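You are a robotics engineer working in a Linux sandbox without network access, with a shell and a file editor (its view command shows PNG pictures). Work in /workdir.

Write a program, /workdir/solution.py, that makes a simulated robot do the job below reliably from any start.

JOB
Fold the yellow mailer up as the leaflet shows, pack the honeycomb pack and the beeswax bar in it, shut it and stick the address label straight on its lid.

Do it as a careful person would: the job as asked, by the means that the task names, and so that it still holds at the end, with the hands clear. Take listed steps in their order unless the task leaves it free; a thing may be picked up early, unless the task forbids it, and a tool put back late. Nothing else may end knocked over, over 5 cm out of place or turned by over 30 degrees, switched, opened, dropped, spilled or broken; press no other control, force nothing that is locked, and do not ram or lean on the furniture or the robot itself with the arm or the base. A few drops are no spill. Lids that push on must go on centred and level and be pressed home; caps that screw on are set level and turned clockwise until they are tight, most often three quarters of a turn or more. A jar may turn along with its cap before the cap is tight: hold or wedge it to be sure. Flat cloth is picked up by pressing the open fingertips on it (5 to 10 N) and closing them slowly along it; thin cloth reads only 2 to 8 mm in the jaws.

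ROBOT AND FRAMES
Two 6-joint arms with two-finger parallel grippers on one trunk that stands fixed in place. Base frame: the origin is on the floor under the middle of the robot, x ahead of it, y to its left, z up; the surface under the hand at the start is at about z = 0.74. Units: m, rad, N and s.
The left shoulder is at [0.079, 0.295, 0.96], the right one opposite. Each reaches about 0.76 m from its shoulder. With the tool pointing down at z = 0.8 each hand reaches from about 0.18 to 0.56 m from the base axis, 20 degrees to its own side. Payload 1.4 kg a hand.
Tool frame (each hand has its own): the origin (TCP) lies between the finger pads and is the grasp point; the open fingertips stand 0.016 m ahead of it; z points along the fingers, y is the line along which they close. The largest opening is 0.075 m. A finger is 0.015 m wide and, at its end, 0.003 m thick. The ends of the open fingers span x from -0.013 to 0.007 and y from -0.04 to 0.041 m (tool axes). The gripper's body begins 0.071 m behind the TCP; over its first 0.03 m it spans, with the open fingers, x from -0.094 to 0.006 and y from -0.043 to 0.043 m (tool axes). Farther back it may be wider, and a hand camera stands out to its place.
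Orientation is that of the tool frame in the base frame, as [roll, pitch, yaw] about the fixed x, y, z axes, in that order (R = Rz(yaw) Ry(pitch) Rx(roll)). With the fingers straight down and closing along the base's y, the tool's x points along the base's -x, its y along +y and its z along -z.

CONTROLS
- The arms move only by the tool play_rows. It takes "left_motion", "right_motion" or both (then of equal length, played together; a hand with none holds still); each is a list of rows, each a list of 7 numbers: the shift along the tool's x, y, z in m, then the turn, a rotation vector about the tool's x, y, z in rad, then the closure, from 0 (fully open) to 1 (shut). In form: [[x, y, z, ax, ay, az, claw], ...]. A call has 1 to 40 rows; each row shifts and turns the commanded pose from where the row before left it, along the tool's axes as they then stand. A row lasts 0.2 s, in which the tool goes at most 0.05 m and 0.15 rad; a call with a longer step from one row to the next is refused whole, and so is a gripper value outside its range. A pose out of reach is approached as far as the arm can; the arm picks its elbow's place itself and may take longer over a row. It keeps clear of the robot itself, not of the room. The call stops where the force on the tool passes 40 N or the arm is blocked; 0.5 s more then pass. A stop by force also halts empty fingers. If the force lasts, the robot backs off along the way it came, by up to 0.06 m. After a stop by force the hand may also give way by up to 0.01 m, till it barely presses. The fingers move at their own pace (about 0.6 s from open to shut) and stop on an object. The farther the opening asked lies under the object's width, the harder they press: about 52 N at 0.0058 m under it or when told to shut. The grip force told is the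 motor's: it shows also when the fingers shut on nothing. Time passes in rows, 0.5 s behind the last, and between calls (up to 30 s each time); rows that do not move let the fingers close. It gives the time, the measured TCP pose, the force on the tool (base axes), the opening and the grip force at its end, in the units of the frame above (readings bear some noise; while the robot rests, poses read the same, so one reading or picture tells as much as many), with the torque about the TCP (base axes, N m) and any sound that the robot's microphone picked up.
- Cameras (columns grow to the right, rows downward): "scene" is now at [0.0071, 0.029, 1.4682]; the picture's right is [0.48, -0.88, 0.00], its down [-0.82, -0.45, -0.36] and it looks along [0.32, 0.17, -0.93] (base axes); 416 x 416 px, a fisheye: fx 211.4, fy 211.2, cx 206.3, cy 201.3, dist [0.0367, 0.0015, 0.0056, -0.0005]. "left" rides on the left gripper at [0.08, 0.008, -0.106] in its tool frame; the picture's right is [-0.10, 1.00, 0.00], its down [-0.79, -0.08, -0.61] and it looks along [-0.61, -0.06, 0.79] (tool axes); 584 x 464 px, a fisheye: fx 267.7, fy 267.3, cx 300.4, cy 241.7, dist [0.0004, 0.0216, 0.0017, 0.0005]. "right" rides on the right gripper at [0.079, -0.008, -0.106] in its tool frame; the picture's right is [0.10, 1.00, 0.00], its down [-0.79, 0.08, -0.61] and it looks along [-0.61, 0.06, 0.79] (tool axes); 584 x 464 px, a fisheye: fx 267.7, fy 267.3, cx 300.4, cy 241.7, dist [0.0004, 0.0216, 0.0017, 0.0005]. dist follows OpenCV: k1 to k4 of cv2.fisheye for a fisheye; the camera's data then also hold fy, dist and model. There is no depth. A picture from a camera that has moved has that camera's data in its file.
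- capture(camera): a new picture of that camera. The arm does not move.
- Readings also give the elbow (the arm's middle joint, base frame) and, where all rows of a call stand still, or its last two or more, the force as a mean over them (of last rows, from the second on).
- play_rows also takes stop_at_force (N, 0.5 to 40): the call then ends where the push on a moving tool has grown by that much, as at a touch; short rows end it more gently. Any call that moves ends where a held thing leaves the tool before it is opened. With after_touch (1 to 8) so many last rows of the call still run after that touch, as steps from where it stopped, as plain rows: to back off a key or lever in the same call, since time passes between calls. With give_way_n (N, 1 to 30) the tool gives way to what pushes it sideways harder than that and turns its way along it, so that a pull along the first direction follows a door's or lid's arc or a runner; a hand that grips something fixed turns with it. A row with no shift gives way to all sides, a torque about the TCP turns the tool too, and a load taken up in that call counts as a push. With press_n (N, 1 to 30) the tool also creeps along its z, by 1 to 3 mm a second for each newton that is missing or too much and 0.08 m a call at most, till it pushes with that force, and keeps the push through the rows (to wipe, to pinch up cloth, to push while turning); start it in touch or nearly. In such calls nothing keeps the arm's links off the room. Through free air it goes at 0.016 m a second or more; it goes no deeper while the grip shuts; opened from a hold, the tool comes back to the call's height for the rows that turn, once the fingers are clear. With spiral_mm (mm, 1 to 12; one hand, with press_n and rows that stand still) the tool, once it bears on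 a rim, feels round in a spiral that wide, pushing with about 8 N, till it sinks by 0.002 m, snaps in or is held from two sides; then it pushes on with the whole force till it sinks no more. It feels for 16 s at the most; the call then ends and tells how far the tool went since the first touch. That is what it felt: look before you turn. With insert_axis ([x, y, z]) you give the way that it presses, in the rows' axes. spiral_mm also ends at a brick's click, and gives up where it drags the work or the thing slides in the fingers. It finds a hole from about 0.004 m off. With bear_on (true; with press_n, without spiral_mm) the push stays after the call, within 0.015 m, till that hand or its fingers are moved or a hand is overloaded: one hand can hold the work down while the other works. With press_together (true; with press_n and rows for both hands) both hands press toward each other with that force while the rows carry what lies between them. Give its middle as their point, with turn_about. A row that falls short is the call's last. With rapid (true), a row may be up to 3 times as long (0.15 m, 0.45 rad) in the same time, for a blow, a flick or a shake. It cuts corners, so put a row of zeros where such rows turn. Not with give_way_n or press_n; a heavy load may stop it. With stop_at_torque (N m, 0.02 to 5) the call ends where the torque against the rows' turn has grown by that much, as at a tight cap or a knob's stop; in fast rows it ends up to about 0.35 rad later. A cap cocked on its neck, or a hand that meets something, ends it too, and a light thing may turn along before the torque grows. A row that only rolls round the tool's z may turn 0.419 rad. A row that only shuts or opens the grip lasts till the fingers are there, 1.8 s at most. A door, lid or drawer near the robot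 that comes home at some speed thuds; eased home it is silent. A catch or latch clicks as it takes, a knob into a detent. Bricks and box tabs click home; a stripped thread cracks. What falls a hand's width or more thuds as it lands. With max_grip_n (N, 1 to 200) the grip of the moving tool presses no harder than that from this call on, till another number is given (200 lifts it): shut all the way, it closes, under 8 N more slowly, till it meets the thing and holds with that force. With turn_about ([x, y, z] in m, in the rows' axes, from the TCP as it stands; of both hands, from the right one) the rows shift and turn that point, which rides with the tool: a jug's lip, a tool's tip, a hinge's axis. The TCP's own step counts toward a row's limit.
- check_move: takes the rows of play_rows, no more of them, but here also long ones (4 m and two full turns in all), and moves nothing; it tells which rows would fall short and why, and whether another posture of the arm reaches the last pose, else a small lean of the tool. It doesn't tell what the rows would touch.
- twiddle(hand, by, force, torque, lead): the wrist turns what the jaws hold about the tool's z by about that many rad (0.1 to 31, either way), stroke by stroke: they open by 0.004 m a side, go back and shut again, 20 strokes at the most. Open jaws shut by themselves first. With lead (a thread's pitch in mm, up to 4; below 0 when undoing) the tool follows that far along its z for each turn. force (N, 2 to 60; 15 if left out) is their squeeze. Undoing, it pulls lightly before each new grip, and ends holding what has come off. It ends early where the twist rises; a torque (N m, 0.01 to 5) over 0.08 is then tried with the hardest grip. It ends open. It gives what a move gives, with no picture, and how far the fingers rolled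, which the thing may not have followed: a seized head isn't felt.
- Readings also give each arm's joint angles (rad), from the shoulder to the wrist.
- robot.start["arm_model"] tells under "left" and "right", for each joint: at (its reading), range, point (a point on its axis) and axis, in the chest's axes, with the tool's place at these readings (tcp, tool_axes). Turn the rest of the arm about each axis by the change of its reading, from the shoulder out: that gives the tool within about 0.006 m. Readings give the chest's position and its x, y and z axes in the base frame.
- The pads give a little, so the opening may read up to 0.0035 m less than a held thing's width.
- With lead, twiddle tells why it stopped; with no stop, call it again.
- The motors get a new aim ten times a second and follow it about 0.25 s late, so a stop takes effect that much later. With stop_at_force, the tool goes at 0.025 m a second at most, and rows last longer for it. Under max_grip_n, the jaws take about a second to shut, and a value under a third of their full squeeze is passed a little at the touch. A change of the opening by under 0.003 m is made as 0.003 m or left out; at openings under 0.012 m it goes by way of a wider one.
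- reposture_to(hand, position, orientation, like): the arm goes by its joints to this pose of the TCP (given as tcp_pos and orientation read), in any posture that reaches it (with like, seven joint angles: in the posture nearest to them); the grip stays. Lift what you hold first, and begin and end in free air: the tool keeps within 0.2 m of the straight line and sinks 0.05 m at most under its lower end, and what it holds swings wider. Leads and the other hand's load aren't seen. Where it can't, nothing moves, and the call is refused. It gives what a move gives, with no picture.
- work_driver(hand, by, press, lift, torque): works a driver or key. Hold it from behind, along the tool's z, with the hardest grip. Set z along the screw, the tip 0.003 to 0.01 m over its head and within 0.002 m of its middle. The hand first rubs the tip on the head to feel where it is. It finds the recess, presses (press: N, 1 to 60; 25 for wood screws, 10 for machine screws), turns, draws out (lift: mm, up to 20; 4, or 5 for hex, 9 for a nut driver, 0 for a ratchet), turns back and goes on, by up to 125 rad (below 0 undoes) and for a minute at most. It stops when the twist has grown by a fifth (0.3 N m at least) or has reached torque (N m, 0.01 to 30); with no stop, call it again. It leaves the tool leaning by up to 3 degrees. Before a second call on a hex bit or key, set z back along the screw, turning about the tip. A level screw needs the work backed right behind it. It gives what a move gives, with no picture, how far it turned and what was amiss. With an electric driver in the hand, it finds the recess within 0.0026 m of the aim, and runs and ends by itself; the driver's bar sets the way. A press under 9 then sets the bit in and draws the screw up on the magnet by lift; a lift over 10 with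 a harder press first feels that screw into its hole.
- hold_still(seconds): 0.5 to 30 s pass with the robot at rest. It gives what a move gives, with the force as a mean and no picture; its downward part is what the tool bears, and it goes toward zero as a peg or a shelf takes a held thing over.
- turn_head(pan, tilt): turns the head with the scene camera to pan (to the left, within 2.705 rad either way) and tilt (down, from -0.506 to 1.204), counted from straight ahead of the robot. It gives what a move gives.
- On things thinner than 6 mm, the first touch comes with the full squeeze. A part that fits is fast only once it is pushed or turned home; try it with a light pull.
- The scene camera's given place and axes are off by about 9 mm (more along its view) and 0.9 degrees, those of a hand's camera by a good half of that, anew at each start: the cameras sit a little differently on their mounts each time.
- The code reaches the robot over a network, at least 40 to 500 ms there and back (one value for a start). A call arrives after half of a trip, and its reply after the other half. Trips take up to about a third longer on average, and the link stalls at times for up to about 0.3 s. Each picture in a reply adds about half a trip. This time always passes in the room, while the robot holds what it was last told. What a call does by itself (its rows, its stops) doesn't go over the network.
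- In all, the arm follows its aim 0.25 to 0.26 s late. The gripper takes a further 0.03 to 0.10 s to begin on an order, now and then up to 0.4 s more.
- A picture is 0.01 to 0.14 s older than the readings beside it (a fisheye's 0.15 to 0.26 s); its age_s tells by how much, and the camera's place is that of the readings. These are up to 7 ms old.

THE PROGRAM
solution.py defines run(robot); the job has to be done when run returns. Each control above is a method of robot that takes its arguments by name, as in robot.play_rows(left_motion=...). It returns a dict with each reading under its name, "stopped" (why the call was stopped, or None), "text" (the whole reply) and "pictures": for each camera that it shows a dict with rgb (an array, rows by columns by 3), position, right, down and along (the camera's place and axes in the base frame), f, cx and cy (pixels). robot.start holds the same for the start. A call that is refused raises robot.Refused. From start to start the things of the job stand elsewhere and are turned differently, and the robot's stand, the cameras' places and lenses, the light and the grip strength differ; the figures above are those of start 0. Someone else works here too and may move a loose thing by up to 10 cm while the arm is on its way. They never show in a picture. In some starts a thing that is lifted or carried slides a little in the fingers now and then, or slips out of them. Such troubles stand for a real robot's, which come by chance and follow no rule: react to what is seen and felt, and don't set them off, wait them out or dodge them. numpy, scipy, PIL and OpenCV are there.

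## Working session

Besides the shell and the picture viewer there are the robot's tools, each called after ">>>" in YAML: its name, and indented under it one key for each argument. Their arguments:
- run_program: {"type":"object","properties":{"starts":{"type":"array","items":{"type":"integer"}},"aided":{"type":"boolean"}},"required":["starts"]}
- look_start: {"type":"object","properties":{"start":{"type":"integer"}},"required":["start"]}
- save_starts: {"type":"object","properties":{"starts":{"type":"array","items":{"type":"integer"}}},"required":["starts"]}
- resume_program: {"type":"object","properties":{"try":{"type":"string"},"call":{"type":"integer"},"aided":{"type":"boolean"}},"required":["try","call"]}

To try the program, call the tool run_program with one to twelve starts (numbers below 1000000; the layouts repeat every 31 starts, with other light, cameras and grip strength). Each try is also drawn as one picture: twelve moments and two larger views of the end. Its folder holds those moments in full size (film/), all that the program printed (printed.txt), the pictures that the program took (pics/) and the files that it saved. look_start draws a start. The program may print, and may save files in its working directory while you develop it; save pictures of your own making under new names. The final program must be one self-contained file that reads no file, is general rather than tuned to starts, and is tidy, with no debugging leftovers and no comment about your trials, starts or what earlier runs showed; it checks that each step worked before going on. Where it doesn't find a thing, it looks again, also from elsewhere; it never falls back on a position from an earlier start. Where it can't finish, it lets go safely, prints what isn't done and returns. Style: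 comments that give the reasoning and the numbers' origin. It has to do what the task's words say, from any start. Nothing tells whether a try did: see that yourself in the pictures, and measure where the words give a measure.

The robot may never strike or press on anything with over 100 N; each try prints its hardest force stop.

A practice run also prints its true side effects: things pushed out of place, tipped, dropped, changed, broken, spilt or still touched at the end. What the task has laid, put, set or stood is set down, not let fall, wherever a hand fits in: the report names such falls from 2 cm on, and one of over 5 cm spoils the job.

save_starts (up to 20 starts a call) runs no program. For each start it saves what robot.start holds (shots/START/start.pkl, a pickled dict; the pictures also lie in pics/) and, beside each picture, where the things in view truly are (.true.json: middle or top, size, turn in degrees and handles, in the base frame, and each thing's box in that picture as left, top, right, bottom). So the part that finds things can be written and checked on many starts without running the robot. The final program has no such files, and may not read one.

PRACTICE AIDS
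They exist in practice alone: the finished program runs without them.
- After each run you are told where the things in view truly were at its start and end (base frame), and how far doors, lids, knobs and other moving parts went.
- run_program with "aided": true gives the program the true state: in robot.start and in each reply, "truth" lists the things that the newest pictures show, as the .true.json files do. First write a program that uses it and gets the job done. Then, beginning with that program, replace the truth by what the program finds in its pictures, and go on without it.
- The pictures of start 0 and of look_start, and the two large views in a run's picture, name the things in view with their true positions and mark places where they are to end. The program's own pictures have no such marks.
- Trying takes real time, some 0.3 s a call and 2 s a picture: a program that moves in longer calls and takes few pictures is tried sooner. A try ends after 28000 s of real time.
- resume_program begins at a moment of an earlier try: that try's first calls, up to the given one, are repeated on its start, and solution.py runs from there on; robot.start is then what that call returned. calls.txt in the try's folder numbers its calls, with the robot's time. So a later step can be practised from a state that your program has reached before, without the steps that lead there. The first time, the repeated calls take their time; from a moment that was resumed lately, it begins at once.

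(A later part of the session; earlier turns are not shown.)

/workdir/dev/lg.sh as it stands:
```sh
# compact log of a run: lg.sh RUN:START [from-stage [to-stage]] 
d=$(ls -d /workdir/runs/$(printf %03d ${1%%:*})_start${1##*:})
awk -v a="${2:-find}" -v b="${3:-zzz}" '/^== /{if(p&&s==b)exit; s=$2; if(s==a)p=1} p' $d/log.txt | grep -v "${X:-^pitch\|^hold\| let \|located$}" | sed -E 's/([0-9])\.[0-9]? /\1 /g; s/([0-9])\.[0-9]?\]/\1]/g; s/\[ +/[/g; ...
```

>>> run_program:
  starts: [0,1,3,8,19,22]
  aided: true

```text
start 0: the program ran to its end; ended at 797 s after 312 calls; force stops 0; side effects: none; picture: runs/059_start0/film.png
truly, at the start (base frame, m): yellow mailer middle [0.403, 0.11, 0.741], turned 177.0 degrees; honeycomb pack middle [0.457, 0.314, 0.753], turned 162.0 degrees; yellow mailer inside top [0.403, 0.106, 0.743], turned 177.0 degrees; beeswax bar middle [0.412, 0.455, 0.75], turned 39.0 degrees; address label middle [0.436, -0.332, 0.815], turned -115.0 degrees; yellow mailer right lid wing middle [0.287, -0.06, 0.741], turned to 0.0 degrees (shut 90.0, open 0.0); yellow mailer right front ear middle [0.286, 0.202, 0.741], turned to -0.0 degrees (shut 90.0, open 0.0); yellow mailer right back ear middle [0.278, 0.029, 0.741], turned to 0.0 degrees (shut 90.0, open 0.0); yellow mailer front wall middle [0.407, 0.198, 0.741], turned to 0.0 degrees (shut 90.0, open 0.0); yellow mailer right outer wall middle [0.276, 0.116, 0.741], turned to -0.0 degrees (shut 90.0, open 0.0); yellow mailer lid middle [0.395, -0.064, 0.741], turned to -0.0 degrees (shut 90.0, open 0.0); yellow mailer right wall top middle [0.244, 0.118, 0.741], turned to -0.0 degrees (shut 90.0, open 0.0); yellow mailer back wall middle [0.399, 0.022, 0.741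], turned to -0.0 degrees (shut 90.0, open 0.0); yellow mailer right inner wall middle [0.212, 0.119, 0.741], turned to -0.0 degrees (shut 90.0, open 0.0); yellow mailer tuck flap middle [0.391, -0.147, 0.741], turned to -0.0 degrees (shut 90.0, open 0.0); yellow mailer left front ear middle [0.528, 0.191, 0.741], turned to -0.0 degrees (shut 90.0, open 0.0)
truly, at the end (base frame, m): yellow mailer middle [0.48, 0.046, 0.741], turned -92.0 degrees; honeycomb pack middle [0.459, 0.351, 0.753], turned -180.0 degrees; yellow mailer inside top [0.484, 0.046, 0.743], turned -92.0 degrees; beeswax bar middle [0.412, 0.455, 0.75], turned 39.0 degrees; address label middle [0.436, -0.332, 0.815], turned -115.0 degrees; label feeder middle [0.475, -0.351, 0.777], turned -115.0 degrees
truly, parts that move: yellow mailer right lid wing turns from 90 (shut) to 0 (open) degrees: 0 at the start, 0 to 0.3 on the way, 0.2 at the end; yellow mailer right front ear turns from 90 (shut) to 0 (open) degrees: -0 at the start, -27.3 to 155.4 on the way, 90.5 at the end; yellow mailer right back ear turns from 90 (shut) to 0 (open) degrees: 0 at the start, 0 to 132.7 on the way, 78.3 at the end; yellow mailer front wall turns from 90 (shut) to 0 (open) degrees: 0 at the start, 0 to 146.1 on the way, 86.1 at the end; yellow mailer right outer wall turns from 90 (shut) to 0 (open) degrees: -0 at the start, -0 to 2.3 on the way, 0.2 at the end; yellow mailer lid turns from 90 (shut) to 0 (open) degrees: -0 at the start, -0.4 to 0.1 on the way, -0.4 at the end; yellow mailer right wall top turns from 90 (shut) to 0 (open) degrees: -0 at the start, -0 to 15.7 on the way, 0.7 at the end; yellow mailer back wall turns from 90 (shut) to 0 (open) degrees: -0 at the start, -1 to 90.6 on the way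, 60.9 at the end

start 1: the program ran to its end; ended at 964 s after 394 calls; force stops 3, the hardest at 47 N; side effects: none; picture: runs/059_start1/film.png
truly, at the start (base frame, m): yellow mailer middle [0.43, -0.004, 0.741], turned -122.0 degrees; honeycomb pack middle [0.416, 0.325, 0.753], turned 175.0 degrees; yellow mailer inside top [0.433, -0.007, 0.743], turned -122.0 degrees; beeswax bar middle [0.222, 0.326, 0.75], turned 5.0 degrees; address label middle [0.377, -0.308, 0.815], turned -109.0 degrees; yellow mailer right front ear middle [0.292, -0.061, 0.741], turned to -0.0 degrees (shut 90.0, open 0.0); yellow mailer right outer wall middle [0.362, -0.113, 0.741], turned to -0.0 degrees (shut 90.0, open 0.0); yellow mailer right wall top middle [0.345, -0.14, 0.741], turned to 0.0 degrees (shut 90.0, open 0.0); yellow mailer right inner wall middle [0.328, -0.167, 0.741], turned to 0.0 degrees (shut 90.0, open 0.0); yellow mailer left front ear middle [0.42, 0.144, 0.741], turned to -0.0 degrees (shut 90.0, open 0.0); yellow mailer right back ear middle [0.439, -0.153, 0.741], turned to 0.0 degrees (shut 90.0, open 0.0); yellow mailer front wall middle [0.355, 0.042, 0.741], turned to 0.0 degrees (shut 90.0, open 0.0); yellow mailer back wall middle [0.505, -0.051, 0.741], turned to -0.0 degrees (shut 90.0, open 0.0); yellow mailer left outer wall middle [0.497, 0.104, 0.741], turned to -0.0 degrees (shut 90.0, open 0.0); yellow mailer left wall top middle [0.514, 0.131, 0.741], turned to 0.0 degrees (shut 90.0, open 0.0); label feeder middle [0.418, -0.322, 0.777], turned -109.0 degrees
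truly, at the end (base frame, m): yellow mailer middle [0.395, 0.091, 0.741], turned -92.0 degrees; honeycomb pack middle [0.42, 0.377, 0.753], turned 180.0 degrees; yellow mailer inside top [0.399, 0.09, 0.743], turned -92.0 degrees; beeswax bar middle [0.222, 0.326, 0.75], turned 5.0 degrees; address label middle [0.377, -0.308, 0.815], turned -109.0 degrees; label feeder middle [0.418, -0.322, 0.777], turned -109.0 degrees; yellow mailer left wall top middle [0.399, 0.186, 0.8], turned to 84.0 degrees (shut 90.0, open 0.0); yellow mailer left front ear middle [0.366, 0.187, 0.77], turned to 89.5 degrees (shut 90.0, open 0.0); yellow mailer left lid wing middle [0.46, 0.196, 0.858], turned to 0.1 degrees (shut 90.0, open 0.0); yellow mailer left outer wall middle [0.399, 0.189, 0.771], turned to 89.5 degrees (shut 90.0, open 0.0); yellow mailer left inner wall middle [0.399, 0.182, 0.772], turned to 95.2 degrees (shut 90.0, open 0.0)
truly, parts that move: yellow mailer right front ear turns from 90 (shut) to 0 (open) degrees: -0 at the start, -25.2 to 155.8 on the way, 89.6 at the end; yellow mailer right outer wall turns from 90 (shut) to 0 (open) degrees: -0 at the start, -0 to 90.5 on the way, 38.9 at the end; yellow mailer right wall top turns from 90 (shut) to 0 (open) degrees: 0 at the start, 0 to 111.8 on the way, 69.2 at the end; yellow mailer right inner wall turns from 90 (shut) to 0 (open) degrees: 0 at the start, -1.3 to 137.6 on the way, 17.2 at the end; yellow mailer left front ear turns from 90 (shut) to 0 (open) degrees: -0 at the start, -25.2 to 155.1 on the way, 89.5 at the end; yellow mailer right back ear turns from 90 (shut) to 0 (open) degrees: 0 at the start, 0 to 153 on the way, 85.3 at the end; yellow mailer front wall turns from 90 (shut) to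 0 (open) degrees: 0 at the start, 0 to 145.4 on the way, 89.3 at the end; yellow mailer back wall turns from 90 (shut) to 0 (open) degrees: -0 at the start, -0 to 90.1 on the way, 89.5 at the end

start 3: the program ran to its end; ended at 807 s after 317 calls; force stops 0; side effects: none; picture: runs/059_start3/film.png
truly, at the start (base frame, m): yellow mailer middle [0.495, 0.037, 0.741], turned -47.0 degrees; honeycomb pack middle [0.453, 0.489, 0.753], turned 28.0 degrees; yellow mailer inside top [0.498, 0.04, 0.743], turned -47.0 degrees; beeswax bar middle [0.498, 0.331, 0.75], turned -99.0 degrees; address label middle [0.438, -0.233, 0.815], turned -81.0 degrees; yellow mailer left inner wall middle [0.365, 0.178, 0.741], turned to 0.0 degrees (shut 90.0, open 0.0); yellow mailer left wall top middle [0.387, 0.155, 0.741], turned to 0.0 degrees (shut 90.0, open 0.0); yellow mailer left outer wall middle [0.409, 0.131, 0.741], turned to -0.0 degrees (shut 90.0, open 0.0); yellow mailer left back ear middle [0.477, 0.185, 0.741], turned to 0.0 degrees (shut 90.0, open 0.0); yellow mailer left front ear middle [0.35, 0.067, 0.741], turned to -0.0 degrees (shut 90.0, open 0.0); yellow mailer left lid wing middle [0.551, 0.236, 0.741], turned to 0.0 degrees (shut 90.0, open 0.0); label feeder middle [0.48, -0.226, 0.777], turned -81.0 degrees; yellow mailer back wall middle [0.56, 0.097, 0.741], turned to -0.0 degrees (shut 90.0, open 0.0); yellow mailer front wall middle [0.431, -0.022, 0.741], turned to 0.0 degrees (shut 90.0, open 0.0); yellow mailer lid middle [0.624, 0.156, 0.741], turned to -0.0 degrees (shut 90.0, open 0.0); yellow mailer tuck flap middle [0.684, 0.212, 0.741], turned to -0.0 degrees (shut 90.0, open 0.0)
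truly, at the end (base frame, m): yellow mailer middle [0.43, 0.075, 0.742], turned -89.0 degrees; honeycomb pack middle [0.453, 0.489, 0.753], turned 28.0 degrees; yellow mailer inside top [0.434, 0.075, 0.743], turned -89.0 degrees; beeswax bar middle [0.377, 0.567, 0.75], turned -1.0 degrees; address label middle [0.438, -0.233, 0.815], turned -81.0 degrees; yellow mailer left inner wall middle [0.427, 0.266, 0.751], turned to 11.8 degrees (shut 90.0, open 0.0); yellow mailer left wall top middle [0.427, 0.235, 0.742], turned to 6.1 degrees (shut 90.0, open 0.0); yellow mailer left front ear middle [0.387, 0.169, 0.775], turned to 90.6 degrees (shut 90.0, open 0.0)
truly, parts that move: yellow mailer left inner wall turns from 90 (shut) to 0 (open) degrees: 0 at the start, 0 to 34.2 on the way, 11.8 at the end; yellow mailer left wall top turns from 90 (shut) to 0 (open) degrees: 0 at the start, -0.1 to 22.8 on the way, 6.1 at the end; yellow mailer left outer wall turns from 90 (shut) to 0 (open) degrees: -0 at the start, -0 to 0.9 on the way, 0.1 at the end; yellow mailer left back ear turns from 90 (shut) to 0 (open) degrees: 0 at the start, 0 to 149.5 on the way, 87 at the end; yellow mailer left front ear turns from 90 (shut) to 0 (open) degrees: -0 at the start, -22.9 to 155.8 on the way, 90.6 at the end; yellow mailer left lid wing turns from 90 (shut) to 0 (open) degrees: 0 at the start, 0 to 0.3 on the way, 0.2 at the end; yellow mailer back wall turns from 90 (shut) to 0 (open) degrees: -0 at the start, -0 to 2.2 on the way, 0 at the end; yellow mailer front wall turns from 90 (shut) to 0 (open) degrees: 0 at the start, 0 to 144.6 on the way, 74.3 at the end

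start 8: the program ran to its end; ended at 508 s after 205 calls; force stops 0; side effects: none; picture: runs/059_start8/film.png
truly, at the start (base frame, m): yellow mailer middle [0.393, 0.112, 0.741], turned 117.0 degrees; honeycomb pack middle [0.553, 0.401, 0.753], turned 6.0 degrees; yellow mailer inside top [0.39, 0.111, 0.743], turned 117.0 degrees; beeswax bar middle [0.4, 0.381, 0.75], turned -61.0 degrees; address label middle [0.326, -0.194, 0.815], turned -73.0 degrees; yellow mailer left lid wing middle [0.285, -0.063, 0.741], turned to 0.0 degrees (shut 90.0, open 0.0); yellow mailer lid middle [0.238, 0.034, 0.741], turned to -0.0 degrees (shut 90.0, open 0.0); yellow mailer left back ear middle [0.37, -0.035, 0.741], turned to 0.0 degrees (shut 90.0, open 0.0); yellow mailer tuck flap middle [0.164, -0.003, 0.741], turned to -0.0 degrees (shut 90.0, open 0.0); yellow mailer back wall middle [0.315, 0.073, 0.741], turned to -0.0 degrees (shut 90.0, open 0.0); label feeder middle [0.367, -0.182, 0.777], turned -73.0 degrees; yellow mailer right inner wall middle [0.307, 0.284, 0.741], turned to 0.0 degrees (shut 90.0, open 0.0); yellow mailer right lid wing middle [0.188, 0.13, 0.741], turned to 0.0 degrees (shut 90.0, open 0.0); yellow mailer left outer wall middle [0.451, -0.002, 0.741], turned to -0.0 degrees (shut 90.0, open 0.0); yellow mailer right wall top middle [0.322, 0.255, 0.741], turned to 0.0 degrees (shut 90.0, open 0.0); yellow mailer left wall top middle [0.465, -0.03, 0.741], turned to 0.0 degrees (shut 90.0, open 0.0)
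truly, at the end (base frame, m): yellow mailer middle [0.41, 0.115, 0.742], turned -106.0 degrees; honeycomb pack middle [0.402, 0.498, 0.753], turned 1.0 degrees; yellow mailer inside top [0.414, 0.114, 0.743], turned -106.0 degrees; beeswax bar middle [0.287, 0.469, 0.75], turned 0.0 degrees; address label middle [0.326, -0.195, 0.815], turned -73.0 degrees; yellow mailer left front ear middle [0.361, 0.256, 0.742], turned to 0.4 degrees (shut 90.0, open 0.0); yellow mailer left inner wall middle [0.464, 0.299, 0.742], turned to 0.3 degrees (shut 90.0, open 0.0); label feeder middle [0.367, -0.182, 0.777], turned -73.0 degrees; yellow mailer left outer wall middle [0.446, 0.238, 0.742], turned to -0.1 degrees (shut 90.0, open 0.0)
truly, parts that move: yellow mailer left lid wing turns from 90 (shut) to 0 (open) degrees: 0 at the start, 0 to 0.3 on the way, 0.3 at the end; yellow mailer lid turns from 90 (shut) to 0 (open) degrees: -0 at the start, -0 to -0 on the way, -0 at the end; yellow mailer left back ear turns from 90 (shut) to 0 (open) degrees: 0 at the start, 0 to 0.4 on the way, 0.3 at the end; yellow mailer tuck flap turns from 90 (shut) to 0 (open) degrees: -0 at the start, -0 to 0.4 on the way, 0.4 at the end; yellow mailer back wall turns from 90 (shut) to 0 (open) degrees: -0 at the start, -0 to -0 on the way, 0 at the end; yellow mailer right inner wall turns from 90 (shut) to 0 (open) degrees: 0 at the start, 0 to 0.1 on the way, 0.1 at the end; yellow mailer right lid wing turns from 90 (shut) to 0 (open) degrees: 0 at the start, 0 to 0.4 on the way, 0.3 at the end; yellow mailer left outer wall turns from 90 (shut) to 0 (open) degrees: -0 at the start, -0.1 to 0.1 on the way, -0.1 at the end

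start 19: the program ran to its end; ended at 711 s after 297 calls; force stops 0; side effects: none; picture: runs/059_start19/film.png
truly, at the start (base frame, m): yellow mailer middle [0.447, -0.003, 0.741], turned -122.0 degrees; honeycomb pack middle [0.397, 0.328, 0.753], turned -115.0 degrees; yellow mailer inside top [0.45, -0.005, 0.743], turned -122.0 degrees; beeswax bar middle [0.617, 0.235, 0.75], turned 161.0 degrees; address label middle [0.382, -0.352, 0.815], turned -81.0 degrees; yellow mailer right front ear middle [0.309, -0.06, 0.741], turned to -0.0 degrees (shut 90.0, open 0.0); yellow mailer right wall top middle [0.362, -0.138, 0.741], turned to 0.0 degrees (shut 90.0, open 0.0); yellow mailer right inner wall middle [0.346, -0.166, 0.741], turned to 0.0 degrees (shut 90.0, open 0.0); yellow mailer right outer wall middle [0.379, -0.111, 0.741], turned to -0.0 degrees (shut 90.0, open 0.0); yellow mailer left front ear middle [0.437, 0.146, 0.741], turned to -0.0 degrees (shut 90.0, open 0.0); yellow mailer front wall middle [0.372, 0.044, 0.741], turned to 0.0 degrees (shut 90.0, open 0.0); yellow mailer right back ear middle [0.457, -0.151, 0.741], turned to 0.0 degrees (shut 90.0, open 0.0); yellow mailer left outer wall middle [0.514, 0.106, 0.741], turned to -0.0 degrees (shut 90.0, open 0.0); yellow mailer left wall top middle [0.531, 0.133, 0.741], turned to 0.0 degrees (shut 90.0, open 0.0); yellow mailer left inner wall middle [0.548, 0.16, 0.741], turned to 0.0 degrees (shut 90.0, open 0.0); yellow mailer back wall middle [0.522, -0.049, 0.741], turned to -0.0 degrees (shut 90.0, open 0.0)
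truly, at the end (base frame, m): yellow mailer middle [0.47, 0.074, 0.742], turned -93.0 degrees; honeycomb pack middle [0.401, 0.349, 0.753], turned -1.0 degrees; yellow mailer inside top [0.474, 0.073, 0.743], turned -93.0 degrees; beeswax bar middle [0.617, 0.235, 0.75], turned 161.0 degrees; address label middle [0.382, -0.352, 0.815], turned -81.0 degrees; label feeder middle [0.424, -0.345, 0.777], turned -81.0 degrees; yellow mailer left wall top middle [0.478, 0.208, 0.791], turned to 34.1 degrees (shut 90.0, open 0.0)
truly, parts that move: yellow mailer right front ear turns from 90 (shut) to 0 (open) degrees: -0 at the start, -22.9 to 155.7 on the way, 89.3 at the end; yellow mailer right wall top turns from 90 (shut) to 0 (open) degrees: 0 at the start, 0 to 15.3 on the way, 0.2 at the end; yellow mailer right inner wall turns from 90 (shut) to 0 (open) degrees: 0 at the start, 0 to 40.8 on the way, 15.4 at the end; yellow mailer right outer wall turns from 90 (shut) to 0 (open) degrees: -0 at the start, -0 to 1.7 on the way, 0.2 at the end; yellow mailer left front ear turns from 90 (shut) to 0 (open) degrees: -0 at the start, -22.9 to 154.9 on the way, 94 at the end; yellow mailer front wall turns from 90 (shut) to 0 (open) degrees: 0 at the start, 0 to 144.6 on the way, 84.4 at the end; yellow mailer right back ear turns from 90 (shut) to 0 (open) degrees: 0 at the start, 0 to 153.7 on the way, 90.7 at the end; yellow mailer left outer wall turns from 90 (shut) to 0 (open) degrees: -0 at the start, -0 to 91.4 on the way, 90.7 at the end

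start 22: the program ran to its end; ended at 722 s after 314 calls; force stops 0; side effects: none; picture: runs/059_start22/film.png
truly, at the start (base frame, m): yellow mailer middle [0.352, 0.092, 0.741], turned -83.0 degrees; honeycomb pack middle [0.294, 0.4, 0.753], turned -153.0 degrees; yellow mailer inside top [0.356, 0.092, 0.743], turned -83.0 degrees; beeswax bar middle [0.447, 0.405, 0.75], turned 180.0 degrees; address label middle [0.337, -0.225, 0.815], turned -120.0 degrees; yellow mailer right front ear middle [0.28, -0.039, 0.741], turned to -0.0 degrees (shut 90.0, open 0.0); yellow mailer left inner wall middle [0.33, 0.282, 0.741], turned to 0.0 degrees (shut 90.0, open 0.0); yellow mailer left wall top middle [0.334, 0.25, 0.741], turned to 0.0 degrees (shut 90.0, open 0.0); yellow mailer front wall middle [0.265, 0.082, 0.741], turned to 0.0 degrees (shut 90.0, open 0.0); yellow mailer right outer wall middle [0.366, -0.035, 0.741], turned to -0.0 degrees (shut 90.0, open 0.0); yellow mailer right wall top middle [0.37, -0.067, 0.741], turned to 0.0 degrees (shut 90.0, open 0.0); yellow mailer left outer wall middle [0.337, 0.218, 0.741], turned to -0.0 degrees (shut 90.0, open 0.0); yellow mailer right inner wall middle [0.374, -0.099, 0.741], turned to 0.0 degrees (shut 90.0, open 0.0); yellow mailer left back ear middle [0.424, 0.222, 0.741], turned to 0.0 degrees (shut 90.0, open 0.0); yellow mailer left front ear middle [0.252, 0.202, 0.741], turned to -0.0 degrees (shut 90.0, open 0.0); yellow mailer right back ear middle [0.452, -0.019, 0.741], turned to 0.0 degrees (shut 90.0, open 0.0)
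truly, at the end (base frame, m): yellow mailer middle [0.412, 0.18, 0.741], turned -90.0 degrees; honeycomb pack middle [0.294, 0.4, 0.753], turned -153.0 degrees; yellow mailer inside top [0.416, 0.18, 0.743], turned -90.0 degrees; beeswax bar middle [0.447, 0.405, 0.75], turned 180.0 degrees; address label middle [0.337, -0.225, 0.815], turned -120.0 degrees; yellow mailer left wall top middle [0.413, 0.275, 0.8], turned to 82.8 degrees (shut 90.0, open 0.0); yellow mailer left front ear middle [0.379, 0.275, 0.77], turned to 89.5 degrees (shut 90.0, open 0.0); yellow mailer left lid wing middle [0.473, 0.288, 0.858], turned to 0.1 degrees (shut 90.0, open 0.0); label feeder middle [0.374, -0.247, 0.777], turned -120.0 degrees; yellow mailer left outer wall middle [0.413, 0.278, 0.771], turned to 89.6 degrees (shut 90.0, open 0.0); yellow mailer left inner wall middle [0.413, 0.271, 0.772], turned to 96.4 degrees (shut 90.0, open 0.0); yellow mailer left back ear middle [0.446, 0.275, 0.769], turned to 89.5 degrees (shut 90.0, open 0.0); fuel cartridge middle [0.43, -0.85, 0.805], turned -90.0 degrees; yellow mailer front wall middle [0.353, 0.18, 0.77], turned to 88.5 degrees (shut 90.0, open 0.0); yellow mailer tuck flap middle [0.473, 0.179, 0.94], turned to 0.0 degrees (shut 90.0, open 0.0); yellow mailer lid middle [0.472, 0.179, 0.857], turned to -0.8 degrees (shut 90.0, open 0.0)
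truly, parts that move: yellow mailer right front ear turns from 90 (shut) to 0 (open) degrees: -0 at the start, -23.8 to 156.5 on the way, 89.2 at the end; yellow mailer left inner wall turns from 90 (shut) to 0 (open) degrees: 0 at the start, 0 to 108.6 on the way, 96.4 at the end; yellow mailer left wall top turns from 90 (shut) to 0 (open) degrees: 0 at the start, -0.2 to 98.8 on the way, 82.8 at the end; yellow mailer front wall turns from 90 (shut) to 0 (open) degrees: 0 at the start, 0 to 144.9 on the way, 88.5 at the end; yellow mailer right outer wall turns from 90 (shut) to 0 (open) degrees: -0 at the start, -0 to 90.5 on the way, 54.4 at the end; yellow mailer right wall top turns from 90 (shut) to 0 (open) degrees: 0 at the start, 0 to 60.2 on the way, 34.2 at the end; yellow mailer left outer wall turns from 90 (shut) to 0 (open) degrees: -0 at the start, -0 to 90.4 on the way, 89.6 at the end; yellow mailer right inner wall turns from 90 (shut) to 0 (open) degrees: 0 at the start, 0 to 138.1 on the way, 76.3 at the end
```

```bash
cd /workdir/dev; for s in 0 1 3 8 19 22; do echo "--- $s"; grep -n "^==\|RETRY\|FAILED\|tight\|stopped\|MOVED\|stations\|fold \|gauge" ../runs/059_start$s/log.txt | cut -c1-130 | tr '\n' ';' | sed 's/np.float64//g'; echo; done
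```

```text
--- 0
1:== find 0.0 0 0;6:  gauge 2.9 -4.2 -0.4;12:stations [((0.4), (0.01)), ((0.4), (0.075)), ((0.39), (0.07))];14:== bring 89.5 44 99;35:  gauge 1.6 -0.7 -0.6;37:== rbe 282.1 124 309;43:stopped: None ['right hand out of reach, approached as far as the arm can: row 9 (row 9: the arm would meet the other arm; shor;46:  fold right back ear 90 65 -2.1;48:== front 334.5 143 365;59:  fold front 90 65 0.0;61:== lfe 429.2 174 466;68:  fold left front ear 90 0 0.0;70:== lbe 482.9 191 527;78:  fold left back ear 90 65 -10.3;80:== rfe 535.6 209 584;87:  fold right front ear 90 0 0.0;89:== lc 592.5 226 656;96:== rc 627.5 239 701;103:== lr 663.0 252 737;119:  fold left outer 90 50 42.1;120:  fold back 90.0 55 329.8;123:  fold left outer 50 50 0.0;124:RETRY the card has sprung back 50;125:tight left 0.1;126:tight right 0.1;129:  fold left outer 50 50 0.0;130:  fold back 55 50 0.1;132:  fold left outer 50 50 0.0;133:RETRY the left hand has no card between its fingers 50;134:tight left 0.1;135:tight right 0.1;138:  fold left outer 50 50 0.0;139:  fold back 55 55 0.0;141:  fold left outer 50 50 0.0;142:RETRY the left hand has no card between its fingers 50;143:tight left 0.1;144:tight right 0.1;147:  fold left outer 50 50 0.0;148:  fold back 55 55 0.0;150:  fold left outer 50 50 0.0;151:RETRY the left hand has no card between its fingers 50;152:FAILED Unfinished(Upset('the left hand has no card between its fingers'));
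--- 1
1:== find 0.0 0 0;6:  gauge 2.3 -1.7 0.4;12:stations [((0.4), (0.035)), ((0.4), (0.1)), ((0.39), (0.07))];14:== bring 86.9 44 98;29:  gauge 2.4 0.8 0.4;31:== rbe 202.7 97 218;39:  fold right back ear 90 65 -9.2;41:== front 255.0 115 273;43:stopped: None ["left hand out of reach, approached as far as the arm can: row 8 (row 8: the arm would meet the robot's body; sh;53:  fold front 90 65 0.0;55:== lfe 349.9 149 370;62:  fold left front ear 90 0 0.0;64:== lbe 403.3 166 431;72:  fold left back ear 90 65 -10.6;74:== rfe 457.1 184 486;81:  fold right front ear 90 0 0.0;83:== lc 512.7 201 551;90:== rc 547.8 214 592;97:== lr 583.3 227 634;111:  fold left outer 90 65 -28.7;112:  fold back 90.0 0 -88.2;114:  fold left outer 90 65 -29.0;116:== rr 667.0 261 754;131:  fold right outer 90 50 40.4;133:RETRY the card has sprung back 50;148:  fold right outer 90 50 41.2;150:RETRY the card has sprung back 50;165:  fold right outer 90 50 41.6;167:RETRY the card has sprung back 50;174:stopped: stopped in row 13 (right hand): the force on the tool passed its limit at 47 N (the readings are from after the stop);176:stopped: stopped in row 19 (right hand): the force on the tool passed its limit at 44 N (the readings are from after the stop);178:stopped: stopped in row 4 (right hand): the force on the tool passed its limit at 43 N (the readings are from after the stop);;185:  fold right outer 90 40 46.3;187:RETRY the card has sprung back 40;188:FAILED Unfinished('the card has sprung back');
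--- 3
1:== find 0.0 0 0;6:  gauge 0.3 3.6 0.2;12:stations [((0.415), (0.12)), ((0.415), (0.18)), ((0.415), (0.07))];14:== bring 76.4 44 90;31:  gauge -1.5 0.2 0.0;33:== rbe 196.5 97 223;43:  fold right back ear 0.0 40 6.0;45:RETRY the finger slips off the card's edge 40;51:  fold right back ear 90 65 -6.6;53:== front 290.1 131 327;64:  fold front 90 65 0.0;66:== lfe 385.1 162 430;73:  fold left front ear 90 0 0.0;75:== lbe 437.2 179 488;83:  fold left back ear 90 65 -8.7;85:== rfe 488.3 197 543;92:  fold right front ear 90 0 0.0;94:== lc 542.1 214 611;101:== rc 578.0 227 655;111:RETRY the finger slips off the card's edge None;121:RETRY the finger slips off the card's edge None;122:tight left 0.6;135:RETRY the finger slips off the card's edge None;136:tight right 0.47;146:RETRY the finger slips off the card's edge None;147:FAILED Unfinished(Upset("the finger slips off the card's edge"));
--- 8
1:== find 0.0 0 0;6:  gauge 7.5 0.8 -0.2;12:stations [((0.44), (0.09)), ((0.445), (0.235)), ((0.39), (0.07))];14:== bring 81.7 44 95;18:tight left 0.6;68:FAILED Unfinished('the blank could not be slid into place');
--- 19
1:== find 0.0 0 0;6:  gauge -2.8 6.2 1.3;12:stations [((0.4), (0.015)), ((0.4), (0.075)), ((0.39), (0.07))];14:== bring 78.6 44 91;33:  gauge 1.8 -0.5 0.1;35:== rbe 221.4 110 253;43:  fold right back ear 90 65 -10.0;45:== front 271.7 128 308;56:  fold front 90 65 0.1;58:== lfe 361.6 159 401;65:  fold left front ear 90 0 0.0;67:== lbe 414.2 176 461;75:  fold left back ear 90 65 -9.2;77:== rfe 465.0 194 514;84:  fold right front ear 90 0 0.0;86:== lc 520.2 211 580;93:== rc 553.3 224 621;100:== lr 586.5 237 659;116:  fold left outer 90 50 40.9;117:  fold back 90.0 50 345.3;120:  fold left outer 50 45 0.1;121:RETRY the card has sprung back 50;122:tight left 0.11;123:tight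 right 0.11;126:  fold left outer 50 50 0.0;127:  fold back 50 55 1.0;129:  fold left outer 50 45 0.2;130:RETRY the left hand has no card between its fingers 50;131:tight left 0.11;132:tight right 0.11;135:  fold left outer 50 50 0.0;136:  fold back 50 55 3.9;138:  fold left outer 50 50 0.0;139:RETRY the left hand has no card between its fingers 50;140:tight left 0.11;141:tight right 0.11;144:  fold left outer 50 45 0.0;145:  fold back 50 55 2.9;147:  fold left outer 50 50 0.0;148:RETRY the left hand has no card between its fingers 50;149:FAILED Unfinished(Upset('the left hand has no card between its fingers'));
--- 22
1:== find 0.0 0 0;6:  gauge -8.0 0.7 -0.5;12:stations [((0.405), (0.07)), ((0.405), (0.185)), ((0.39), (0.07))];14:== bring 72.8 44 88;27:  gauge 0.5 -0.9 -0.2;29:== rbe 183.4 98 222;37:  fold right back ear 90 65 -9.0;39:== front 231.2 116 278;50:  fold front 90 65 -0.0;52:== lfe 319.1 147 370;59:  fold left front ear 90 0 0.0;61:== lbe 369.7 164 430;69:  fold left back ear 90 65 -10.3;71:== rfe 417.4 182 485;78:  fold right front ear 90 0 0.0;80:== lc 467.8 199 542;87:== rc 499.2 212 581;88:tight right 0.17;95:== lr 530.7 225 618;111:  fold left outer 90 65 -27.7;112:  fold back 90.0 0 -98.1;114:  fold left outer 90 65 -27.7;116:== rr 623.3 267 765;131:  fold right outer 90 65 -12.8;133:== pack 689.4 298 867;135:RETRY the mailer is not where it was None;137:RETRY the mailer is not where it was None;139:RETRY the mailer is not where it was None;141:RETRY the mailer is not where it was None;142:FAILED Unfinished(Upset('the mailer is not where it was'));
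```

```bash
cd /workdir/dev; ./lg.sh 59:0 lr | head -24; echo; ./lg.sh 59:19 lr | head -20; echo; ./lg.sh 59:1 lr | head -40
```

```text
== lr 663 252 737
188 pinched l:[-94 93 36] lag[0 0 -1] F[-1 -4 0] w2 g52 M(1,1,-0) Lbe=90
189 up l:[-96 57 48] lag[-1 -0 -2] F[1 0 8] w2 g52 M(1,1,-0) back=45
192 pinched r:[96 58 52] lag[1 0 1] F[2 -4 1] w2 g52 M(1,1,-0) Rbe=90
196 up r:[95 20 33] lag[0 -2 -1] F[0 1 6] w2 g52 back=90
197 bear r:[94 19 32] lag[-0 -3 -3] F[3 -1 12] w2 g52
200 (178, 47) l:[-184 -8 43] lag[-6 5 -3] F[-2 0 -1] w0 g40 M(1,1,-0) Lt=14 Li=49
201 (78, 78) l:[-75 -10 82] lag[2 3 4] F[-1 2 2] M(1,1,0) Lo=83 Li=52
202 (73, 15) l:[-72 -7 17] lag[1 6 2] F[1 -0 5] w27 g2 M(2,1,0) Lo=90 Lt=16 Li=138 Rbe=92
203 shut l:[-94 -7 11] lag[-0 6 1] F[1 0 5] w8 g42 M(2,1,0) Lt=57 Li=122
205 wiped l:[-95 -3 3] lag[-1 10 -0] F[-0 -7 11] w9 g9 M(2,1,0) Lt=60 Li=119
207 shut l:[-94 -10 5] lag[0 3 -2] F[3 3 -0] w8 g52 M(2,-0,1) Lt=57 Li=122
209 wiped l:[-96 -7 2] lag[-1 6 -1] F[0 -7 11] w9 g9 M(2,1,0) Lt=60 Li=119
211 shut l:[-94 -10 5] lag[-0 3 -2] F[4 3 -0] w8 g52 M(2,0,1) Lt=57 Li=122
213 wiped l:[-96 -6 2] lag[-2 7 -1] F[-1 -8 10] w9 g9 M(1,1,0) Lt=60 Li=119
 look (403,13,-90) err(0.9,-0.2,1.0) found0.61 moved(0,-3,1) back58/45 Lo90/54 Lt90/34 Li90/72 Rt11/1 Ri0/14
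 fold left outer 90 50 42.1
 fold back 90 55 329.8
 look (403,13,-90) err(1.3,-1.5,1.3) found0.84 moved(-1,0,-1) Lo44/54 Lt90/34 Li92/72 Rt12/1 Ri0/14
 look (403,13,-90) err(1.4,-1.5,1.3) found0.84 moved(-1,2,-1) Lo44/54 Lt91/34 Li93/72 Rt12/1 Ri0/14
 fold left outer 50 50 0.0
RETRY the card has sprung back 50
tight left 0.1
tight right 0.1

== lr 586 237 659
175 pinched l:[-95 90 39] lag[-0 -2 1] F[-0 -1 0] w1 g59
176 up l:[-95 53 49] lag[-0 -4 -1] F[0 0 8] w1 g58 back=45
179 pinched r:[95 54 53] lag[0 -2 2] F[0 -0 1] w1 g59 M(2,-0,1)
183 up r:[95 17 33] lag[0 -5 -2] F[0 0 6] w1 g60 M(2,0,0) back=89
184 bear r:[95 16 31] lag[0 -6 -3] F[3 -3 11] w2 g59 M(2,0,0) Rbe=91
187 (178, 47) l:[-183 -12 47] lag[-5 1 0] F[-3 1 -1] w0 g45 Lo=3 Lt=17 Li=45
188 (78, 78) l:[-76 -14 85] lag[1 -0 7] F[-1 -1 4] M(2,0,1) Lo=84 Lt=15 Li=44
189 (73, 15) l:[-72 -11 19] lag[0 2 4] F[-0 0 4] w25 g1 M(2,0,1) Lo=90 Lt=21 Li=135
190 shut l:[-94 -11 13] lag[0 2 3] F[1 -0 4] w8 g55 M(2,0,1) Lt=56 Li=123
192 wiped l:[-95 -7 6] lag[-1 6 2] F[-0 -6 7] w9 g6 M(2,0,1) Lt=60 Li=120
194 shut l:[-95 -13 10] lag[-0 0 2] F[4 3 0] w8 g59 M(1,-2,2) Lt=56 Li=123
196 wiped l:[-96 -9 4] lag[-2 4 0] F[-0 -5 8] w9 g5 M(1,-2,2) Lt=60 Li=119
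198 shut l:[-95 -13 8] lag[-0 0 0] F[4 3 0] w8 g59 M(1,-4,3) Lt=56 Li=123 Rfe=92 Rbe=93
200 wiped l:[-97 -10 6] lag[-2 3 2] F[-0 -6 12] w9 g10 M(0,-2,2) Lt=60 Li=119
 look (397,17,-90) err(1.0,0.6,0.0) found0.60 moved(0,-6,2) back56/44 Lo89/52 Lt90/34 Li90/71 Rt12/0 Ri0/15
 fold left outer 90 50 40.9
 fold back 90 50 345.3
 look (397,17,-90) err(1.3,-0.9,0.4) found0.78 moved(-1,-1,-0) Lo44/52 Lt88/34 Li90/71 Rt12/0 Ri0/15
 look (397,17,-90) err(1.5,-0.9,0.4) found0.78 moved(-1,1,-0) Lo44/52 Lt88/34 Li90/71 Rt12/0 Ri0/15

== lr 583 227 634
169 pinched l:[-93 91 37] lag[0 -1 0] F[-1 -2 1] w2 g50 M(2,1,0) Lbe=90
170 up l:[-94 55 49] lag[0 -1 -1] F[1 -0 7] w2 g50 M(2,1,0) back=45
173 pinched r:[96 57 51] lag[1 0 0] F[3 -4 0] w2 g50 M(2,1,0)
177 up r:[96 21 33] lag[1 -1 -2] F[-0 -1 7] w2 g50 M(2,0,1) back=89
178 bear r:[95 19 31] lag[0 -3 -3] F[3 -2 13] w2 g50 M(2,0,1) Rbe=90
181 (178, 47) l:[-181 -13 44] lag[-3 1 -2] F[-3 2 -1] M(2,0,1) Lo=7 Lt=14 Li=43
182 (78, 78) l:[-77 -13 81] lag[0 0 3] F[-2 -0 3] M(2,0,1) Lo=90 Lt=11 Li=37
183 (73, 15) l:[-72 -9 18] lag[0 4 3] F[1 0 4] w25 g2 M(3,0,1) Lt=98 Li=59
184 shut l:[-93 -9 14] lag[1 5 4] F[-2 -5 14] w8 g41 M(3,1,1) Lt=71 Li=110
 >> heard: click, click
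186 wiped l:[-94 -3 6] lag[-0 10 2] F[-0 -7 11] w9 g8 M(3,1,1) Lt=82 Li=99
191 press l:[-73 10 54] lag[18 20 -3] F[-3 0 7] M(4,-0,2)
 look (400,31,-90) err(-0.5,-0.2,-1.0) found0.95 moved(4,0,2) Lt98/81 Rt12/2 Ri0/12
 fold left outer 90 65 -28.7
 fold back 90 0 -88.2
 look (400,31,-90) err(-0.4,-0.3,-0.9) found0.95 moved(0,0,1) Lt98/81 Rt11/2 Ri0/12
 fold left outer 90 65 -29.0
196 done M(0,0,1) front=88
== rr 667 261 754
199 pinched l:[-95 -21 33] lag[-0 -1 -0] F[-1 -2 1] w8 g50 M(2,0,1)
200 carried l:[-91 -19 33] lag[3 0 -0] F[-0 -2 1] w8 g50 M(6,2,1) tilt1
201 bear l:[-91 -22 32] lag[2 -2 -1] F[-1 2 15] w9 g50 M(4,1,0)
 look (401,96,-90) err(0.7,-0.4,-0.3) found0.65 moved(4,1,0) Lt93/82 Rt12/2 Ri0/12
204 (178, 47) r:[182 -10 44] lag[4 3 -2] F[2 -0 -1] Ro=2 Rt=17 Ri=46
205 (78, 78) r:[75 -12 83] lag[-2 1 5] F[3 -2 3] Ro=81 Ri=49
206 (73, 15) r:[71 -8 18] lag[-2 5 3] F[-0 0 3] Ro=90 Ri=138
207 shut r:[94 -8 12] lag[-0 5 2] F[-0 -0 3] w8 g48 Rt=56 Ri=123
209 wiped r:[95 -3 4] lag[1 10 0] F[-0 -5 11] w9 g9 Rt=60 Ri=119
211 shut r:[93 -9 7] lag[-0 5 -0] F[-4 3 0] w8 g50 Rt=57 Ri=123
213 wiped r:[95 -5 2] lag[1 8 -1] F[0 -6 11] w9 g9 Rt=60 Ri=119
215 shut r:[94 -8 7] lag[-0 5 -0] F[-4 2 0] w8 g50 Rt=57 Ri=123
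217 wiped r:[95 -5 2] lag[1 8 -1] F[-0 -6 11] w9 g8 Rt=60 Ri=119
 look (401,96,-90) err(0.0,-0.4,-0.8) found0.59 moved(-0,0,0) Lt93/82 Ro90/52 Rt90/34 Ri90/74
 fold right outer 90 50 40.4
 look (401,96,-90) err(0.0,-0.4,-0.8) found0.81 moved(-0,0,1) Lt93/82 Rt90/34 Ri91/74
RETRY the card has sprung back 50
227 pinched l:[-95 -20 33] lag[-1 -0 -0] F[-0 -2 0] w8 g50 M(1,0,1) Rfe=89 Ro=52 Rt=34 Ri=74
228 carried l:[-93 -19 33] lag[1 0 -0] F[3 1 3] w8 g50 M(4,1,0) tilt1
229 bear l:[-91 -22 32] lag[2 -2 -1] F[-2 0 14] w9 g50 M(4,1,0)
```

```bash
cd /workdir/dev; ./lg.sh 59:22 lr | head -42; echo; sed -n '/^== lr/,/^== go/p' ../runs/050_start5/log.txt | sed -E 's/([0-9])\.[0-9]? /\1 /g; s/([0-9])\.[0-9]?\]/\1]/g; s/\[ +/[/g; s/ +/ /g; s/ \]/]/g' | cut -c1-170
```

```text
== lr 530 225 618
165 pinched r:[94 92 39] lag[-0 -0 1] F[0 -1 2] w2 g55 Rbe=90
166 up r:[94 68 47] lag[-0 -2 -1] F[-1 -2 14] w2 g55 back=30
169 pinched l:[-95 67 49] lag[-0 -2 0] F[0 0 0] w2 g55 M(-1,-0,1)
173 up l:[-95 41 47] lag[-0 -3 -1] F[1 -0 8] w2 g55 back=60
176 pinched r:[94 45 48] lag[-0 0 0] F[3 -4 0] w2 g56 M(-2,-1,-0)
180 up r:[94 22 34] lag[0 -0 -1] F[-0 -4 11] w2 g55 M(-2,-2,0) back=90
181 bear r:[91 22 32] lag[-3 -0 -2] F[4 -4 14] w2 g55 M(-2,-0,1) Rbe=92
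184 (178, 47) l:[-182 -12 44] lag[-4 2 -2] F[-3 -0 -1] w0 g42 M(-2,0,1) Lo=9 Lt=19 Li=36
185 (78, 78) l:[-78 -13 79] lag[-0 0 1] F[-2 -2 3] M(-2,0,1) Lo=90 Li=32
186 (73, 15) l:[-74 -9 17] lag[-1 4 2] F[0 -0 5] w26 g1 M(-2,0,1) Lt=99 Li=58
187 shut l:[-95 -8 14] lag[-1 5 4] F[-1 -5 17] w8 g55 M(-1,1,1) Lt=72 Li=109
 >> heard: click, click
189 wiped l:[-96 -3 5] lag[-2 11 1] F[0 -3 8] w9 g4 M(-1,1,1) Lt=83 Li=98
194 press l:[-75 9 55] lag[16 19 -2] F[-2 -1 7] w0 g42 M(-0,-1,2) Rbe=93
 look (399,69,-87) err(-0.7,-0.6,0.1) found0.87 moved(-0,-0,3) Lt93/82 Rt12/1 Ri0/14
 fold left outer 90 65 -27.7
 fold back 90 0 -98.1
 look (399,69,-87) err(-0.7,-0.6,0.1) found0.87 moved(1,1,-0) Lt93/82 Rt12/1 Ri0/14
 fold left outer 90 65 -27.7
199 done front=88 Rbe=91
== rr 623 267 765
202 pinched l:[-96 -21 34] lag[-2 -1 0] F[-0 -1 0] w8 g55 M(-1,0,-1)
203 carried l:[-91 -19 35] lag[3 0 1] F[1 1 2] w8 g55 M(6,3,-0) tilt1
204 bear l:[-88 -21 32] lag[5 -1 -1] F[-0 1 17] w9 g55 M(7,2,-1)
 look (407,178,-91) err(0.7,-1.0,0.5) found0.58 moved(7,2,-1) Lt91/83 Rt11/1 Ri0/14
207 (178, 47) r:[186 -11 41] lag[8 2 -5] F[4 -0 -0] w0 g40 M(-2,2,-0) Rt=15 Ri=45
208 (78, 78) r:[74 -12 84] lag[-3 1 6] F[2 -2 4] M(-2,2,-0) Ro=83 Ri=49
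209 (73, 15) r:[70 -10 18] lag[-2 3 3] F[4 -2 3] w26 g2 M(-2,2,-0) Rfe=90 Ro=90 Ri=138
210 shut r:[93 -9 15] lag[-0 4 5] F[-3 0 8] w8 g55 M(-2,2,-0) Rt=56 Ri=123
212 wiped r:[95 -2 0] lag[0 11 -3] F[0 -4 9] w9 g5 M(-2,2,-0) Rt=59 Ri=120
214 shut r:[92 -10 7] lag[-1 3 -0] F[-7 4 -0] w8 g56 M(-1,1,-1) Rt=56 Ri=123
216 wiped r:[96 -6 0] lag[2 7 -3] F[1 -6 10] w9 g4 M(-1,1,-1) Rt=60 Ri=120
218 shut r:[93 -10 8] lag[-0 3 0] F[-5 3 1] w8 g54 M(-1,1,-1) Rt=56 Ri=123
220 wiped r:[96 -6 0] lag[1 7 -3] F[-1 -5 11] w9 g5 M(-1,1,-1) Rt=60 Ri=119
 look (406,179,-91) err(28.4,3.1,-0.2) found0.64 moved(-1,-1,-1) Lo66/90 Ro84/54 Rt94/34 Ri94/76
 fold right outer 90 65 -12.8
227 done M(-28,-3,0) Rbe=89 Ro=54 Rt=34 Ri=76
== pack 689 298 867
 look (406,179,-91) err(34.6,-1.1,-0.6) found0.48 moved(-28,-3,0) Ro86/54 Rt93/34 Ri93/76
RETRY the mailer is not where it was None
 look (406,179,-91) err(35.1,-1.5,-0.4) found0.48 moved(-35,1,1) Ro86/54 Rt93/34 Ri93/76

== lr 522 244 597
 look (405,-5,-92) err(4.1,1.5,-0.9) found0.77 moved(-5,-1,1) Lt0/10 Rt0/11
190 beside l:[-227 -15 6] lag[-0 -1 -0] F[-0 0 3] w0 g46 M(-4,-1,1)
191 (178, 47) l:[-183 -11 43] lag[-5 2 -3] F[-3 1 -2] w0 g46 M(-3,-1,1) Lo=7 Lt=34 Li=18
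192 (78, 78) l:[-75 -12 83] lag[2 1 5] F[-1 -2 4] M(-3,-1,1) Lo=84 Lt=41 Li=15
193 (73, 15) l:[-70 -8 19] lag[2 5 4] F[1 -0 3] w26 g1 M(-2,-1,1) Lo=90 Lt=99 Li=56
194 shut l:[-91 -7 17] lag[2 6 7] F[2 -3 17] w8 g60 M(-0,0,1) Lt=69 Li=111
195 eased l:[-91 -7 16] lag[3 6 6] F[0 -3 13] w9 g11 M(-0,0,1) Lt=78 Li=102
 >> heard: click, click
196 wiped l:[-92 -1 6] lag[1 12 2] F[1 -4 9] w9 g6 M(-0,0,1) Lt=82 Li=98
198 open l:[-81 -12 5] lag[0 1 -1] F[1 2 -2] M(-0,-1,2) Rbe=94
201 pressed l:[-95 -21 55] lag[-3 -7 -5] F[0 0 13] w0 g41 M(-0,-1,2)
202 off l:[-92 -13 73] lag[-0 0 -1] F[0 0 -2] w0 g40 M(-0,-1,2)
== shift 552 259 635
 look (405,-9,-91) err(2.2,1.8,-0.3) found0.55 moved(-0,-1,2) Lt96/82 Rt0/11
205 pinched l:[-94 -14 34] lag[0 -0 0] F[0 -0 1] w8 g60 M(-3,-1,0) front=88
206 let go r:[95 17 35] lag[1 -0 0] F[-1 1 -1] M(-3,-1,0) Rbe=92
209 carried l:[-88 -10 35] lag[5 3 1] F[2 3 0] w8 g60 M(2,3,1) tilt1
210 bear l:[-88 -14 32] lag[5 -0 -1] F[-0 4 10] w8 g60 M(1,3,0)
== rr 565 268 654
 look (403,9,-90) err(5.9,0.6,0.1) found0.60 moved(1,3,0) Rt0/11
212 beside r:[228 -14 8] lag[1 -0 1] F[0 -0 1] w0 g46 M(-6,-0,-0)
213 (178, 47) r:[184 -8 47] lag[6 5 0] F[3 0 -1] w0 g45 M(-7,0,1) Ro=2 Rt=44 Ri=15
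214 (78, 78) r:[78 -11 82] lag[0 2 4] F[2 -2 3] M(-7,0,1) Ro=69 Rt=65 Ri=13
215 (73, 15) r:[72 -7 20] lag[-1 6 5] F[-0 0 4] w26 g1 M(-8,0,1) Ro=90 Rt=99 Ri=56
216 shut r:[94 -7 15] lag[-0 6 5] F[0 -1 7] w8 g60 M(-8,0,1) Rbe=90 Rt=70 Ri=110
217 eased r:[93 -7 15] lag[-0 6 5] F[1 -3 7] w9 g10 M(-8,0,1) Rt=72 Ri=108
 >> heard: click, click
218 wiped r:[94 -2 6] lag[0 11 2] F[1 -5 9] w9 g6 M(-8,0,1) Rt=82 Ri=98
220 open r:[84 -11 7] lag[2 2 0] F[-0 1 -2] M(-7,-1,0)
223 pressed r:[98 -20 57] lag[6 -6 -3] F[0 0 14] w0 g42 M(-7,-1,0)
224 off r:[93 -13 74] lag[1 0 -0] F[-0 0 -1] w0 g42 M(-7,-1,0)
== go 595 283 696
```

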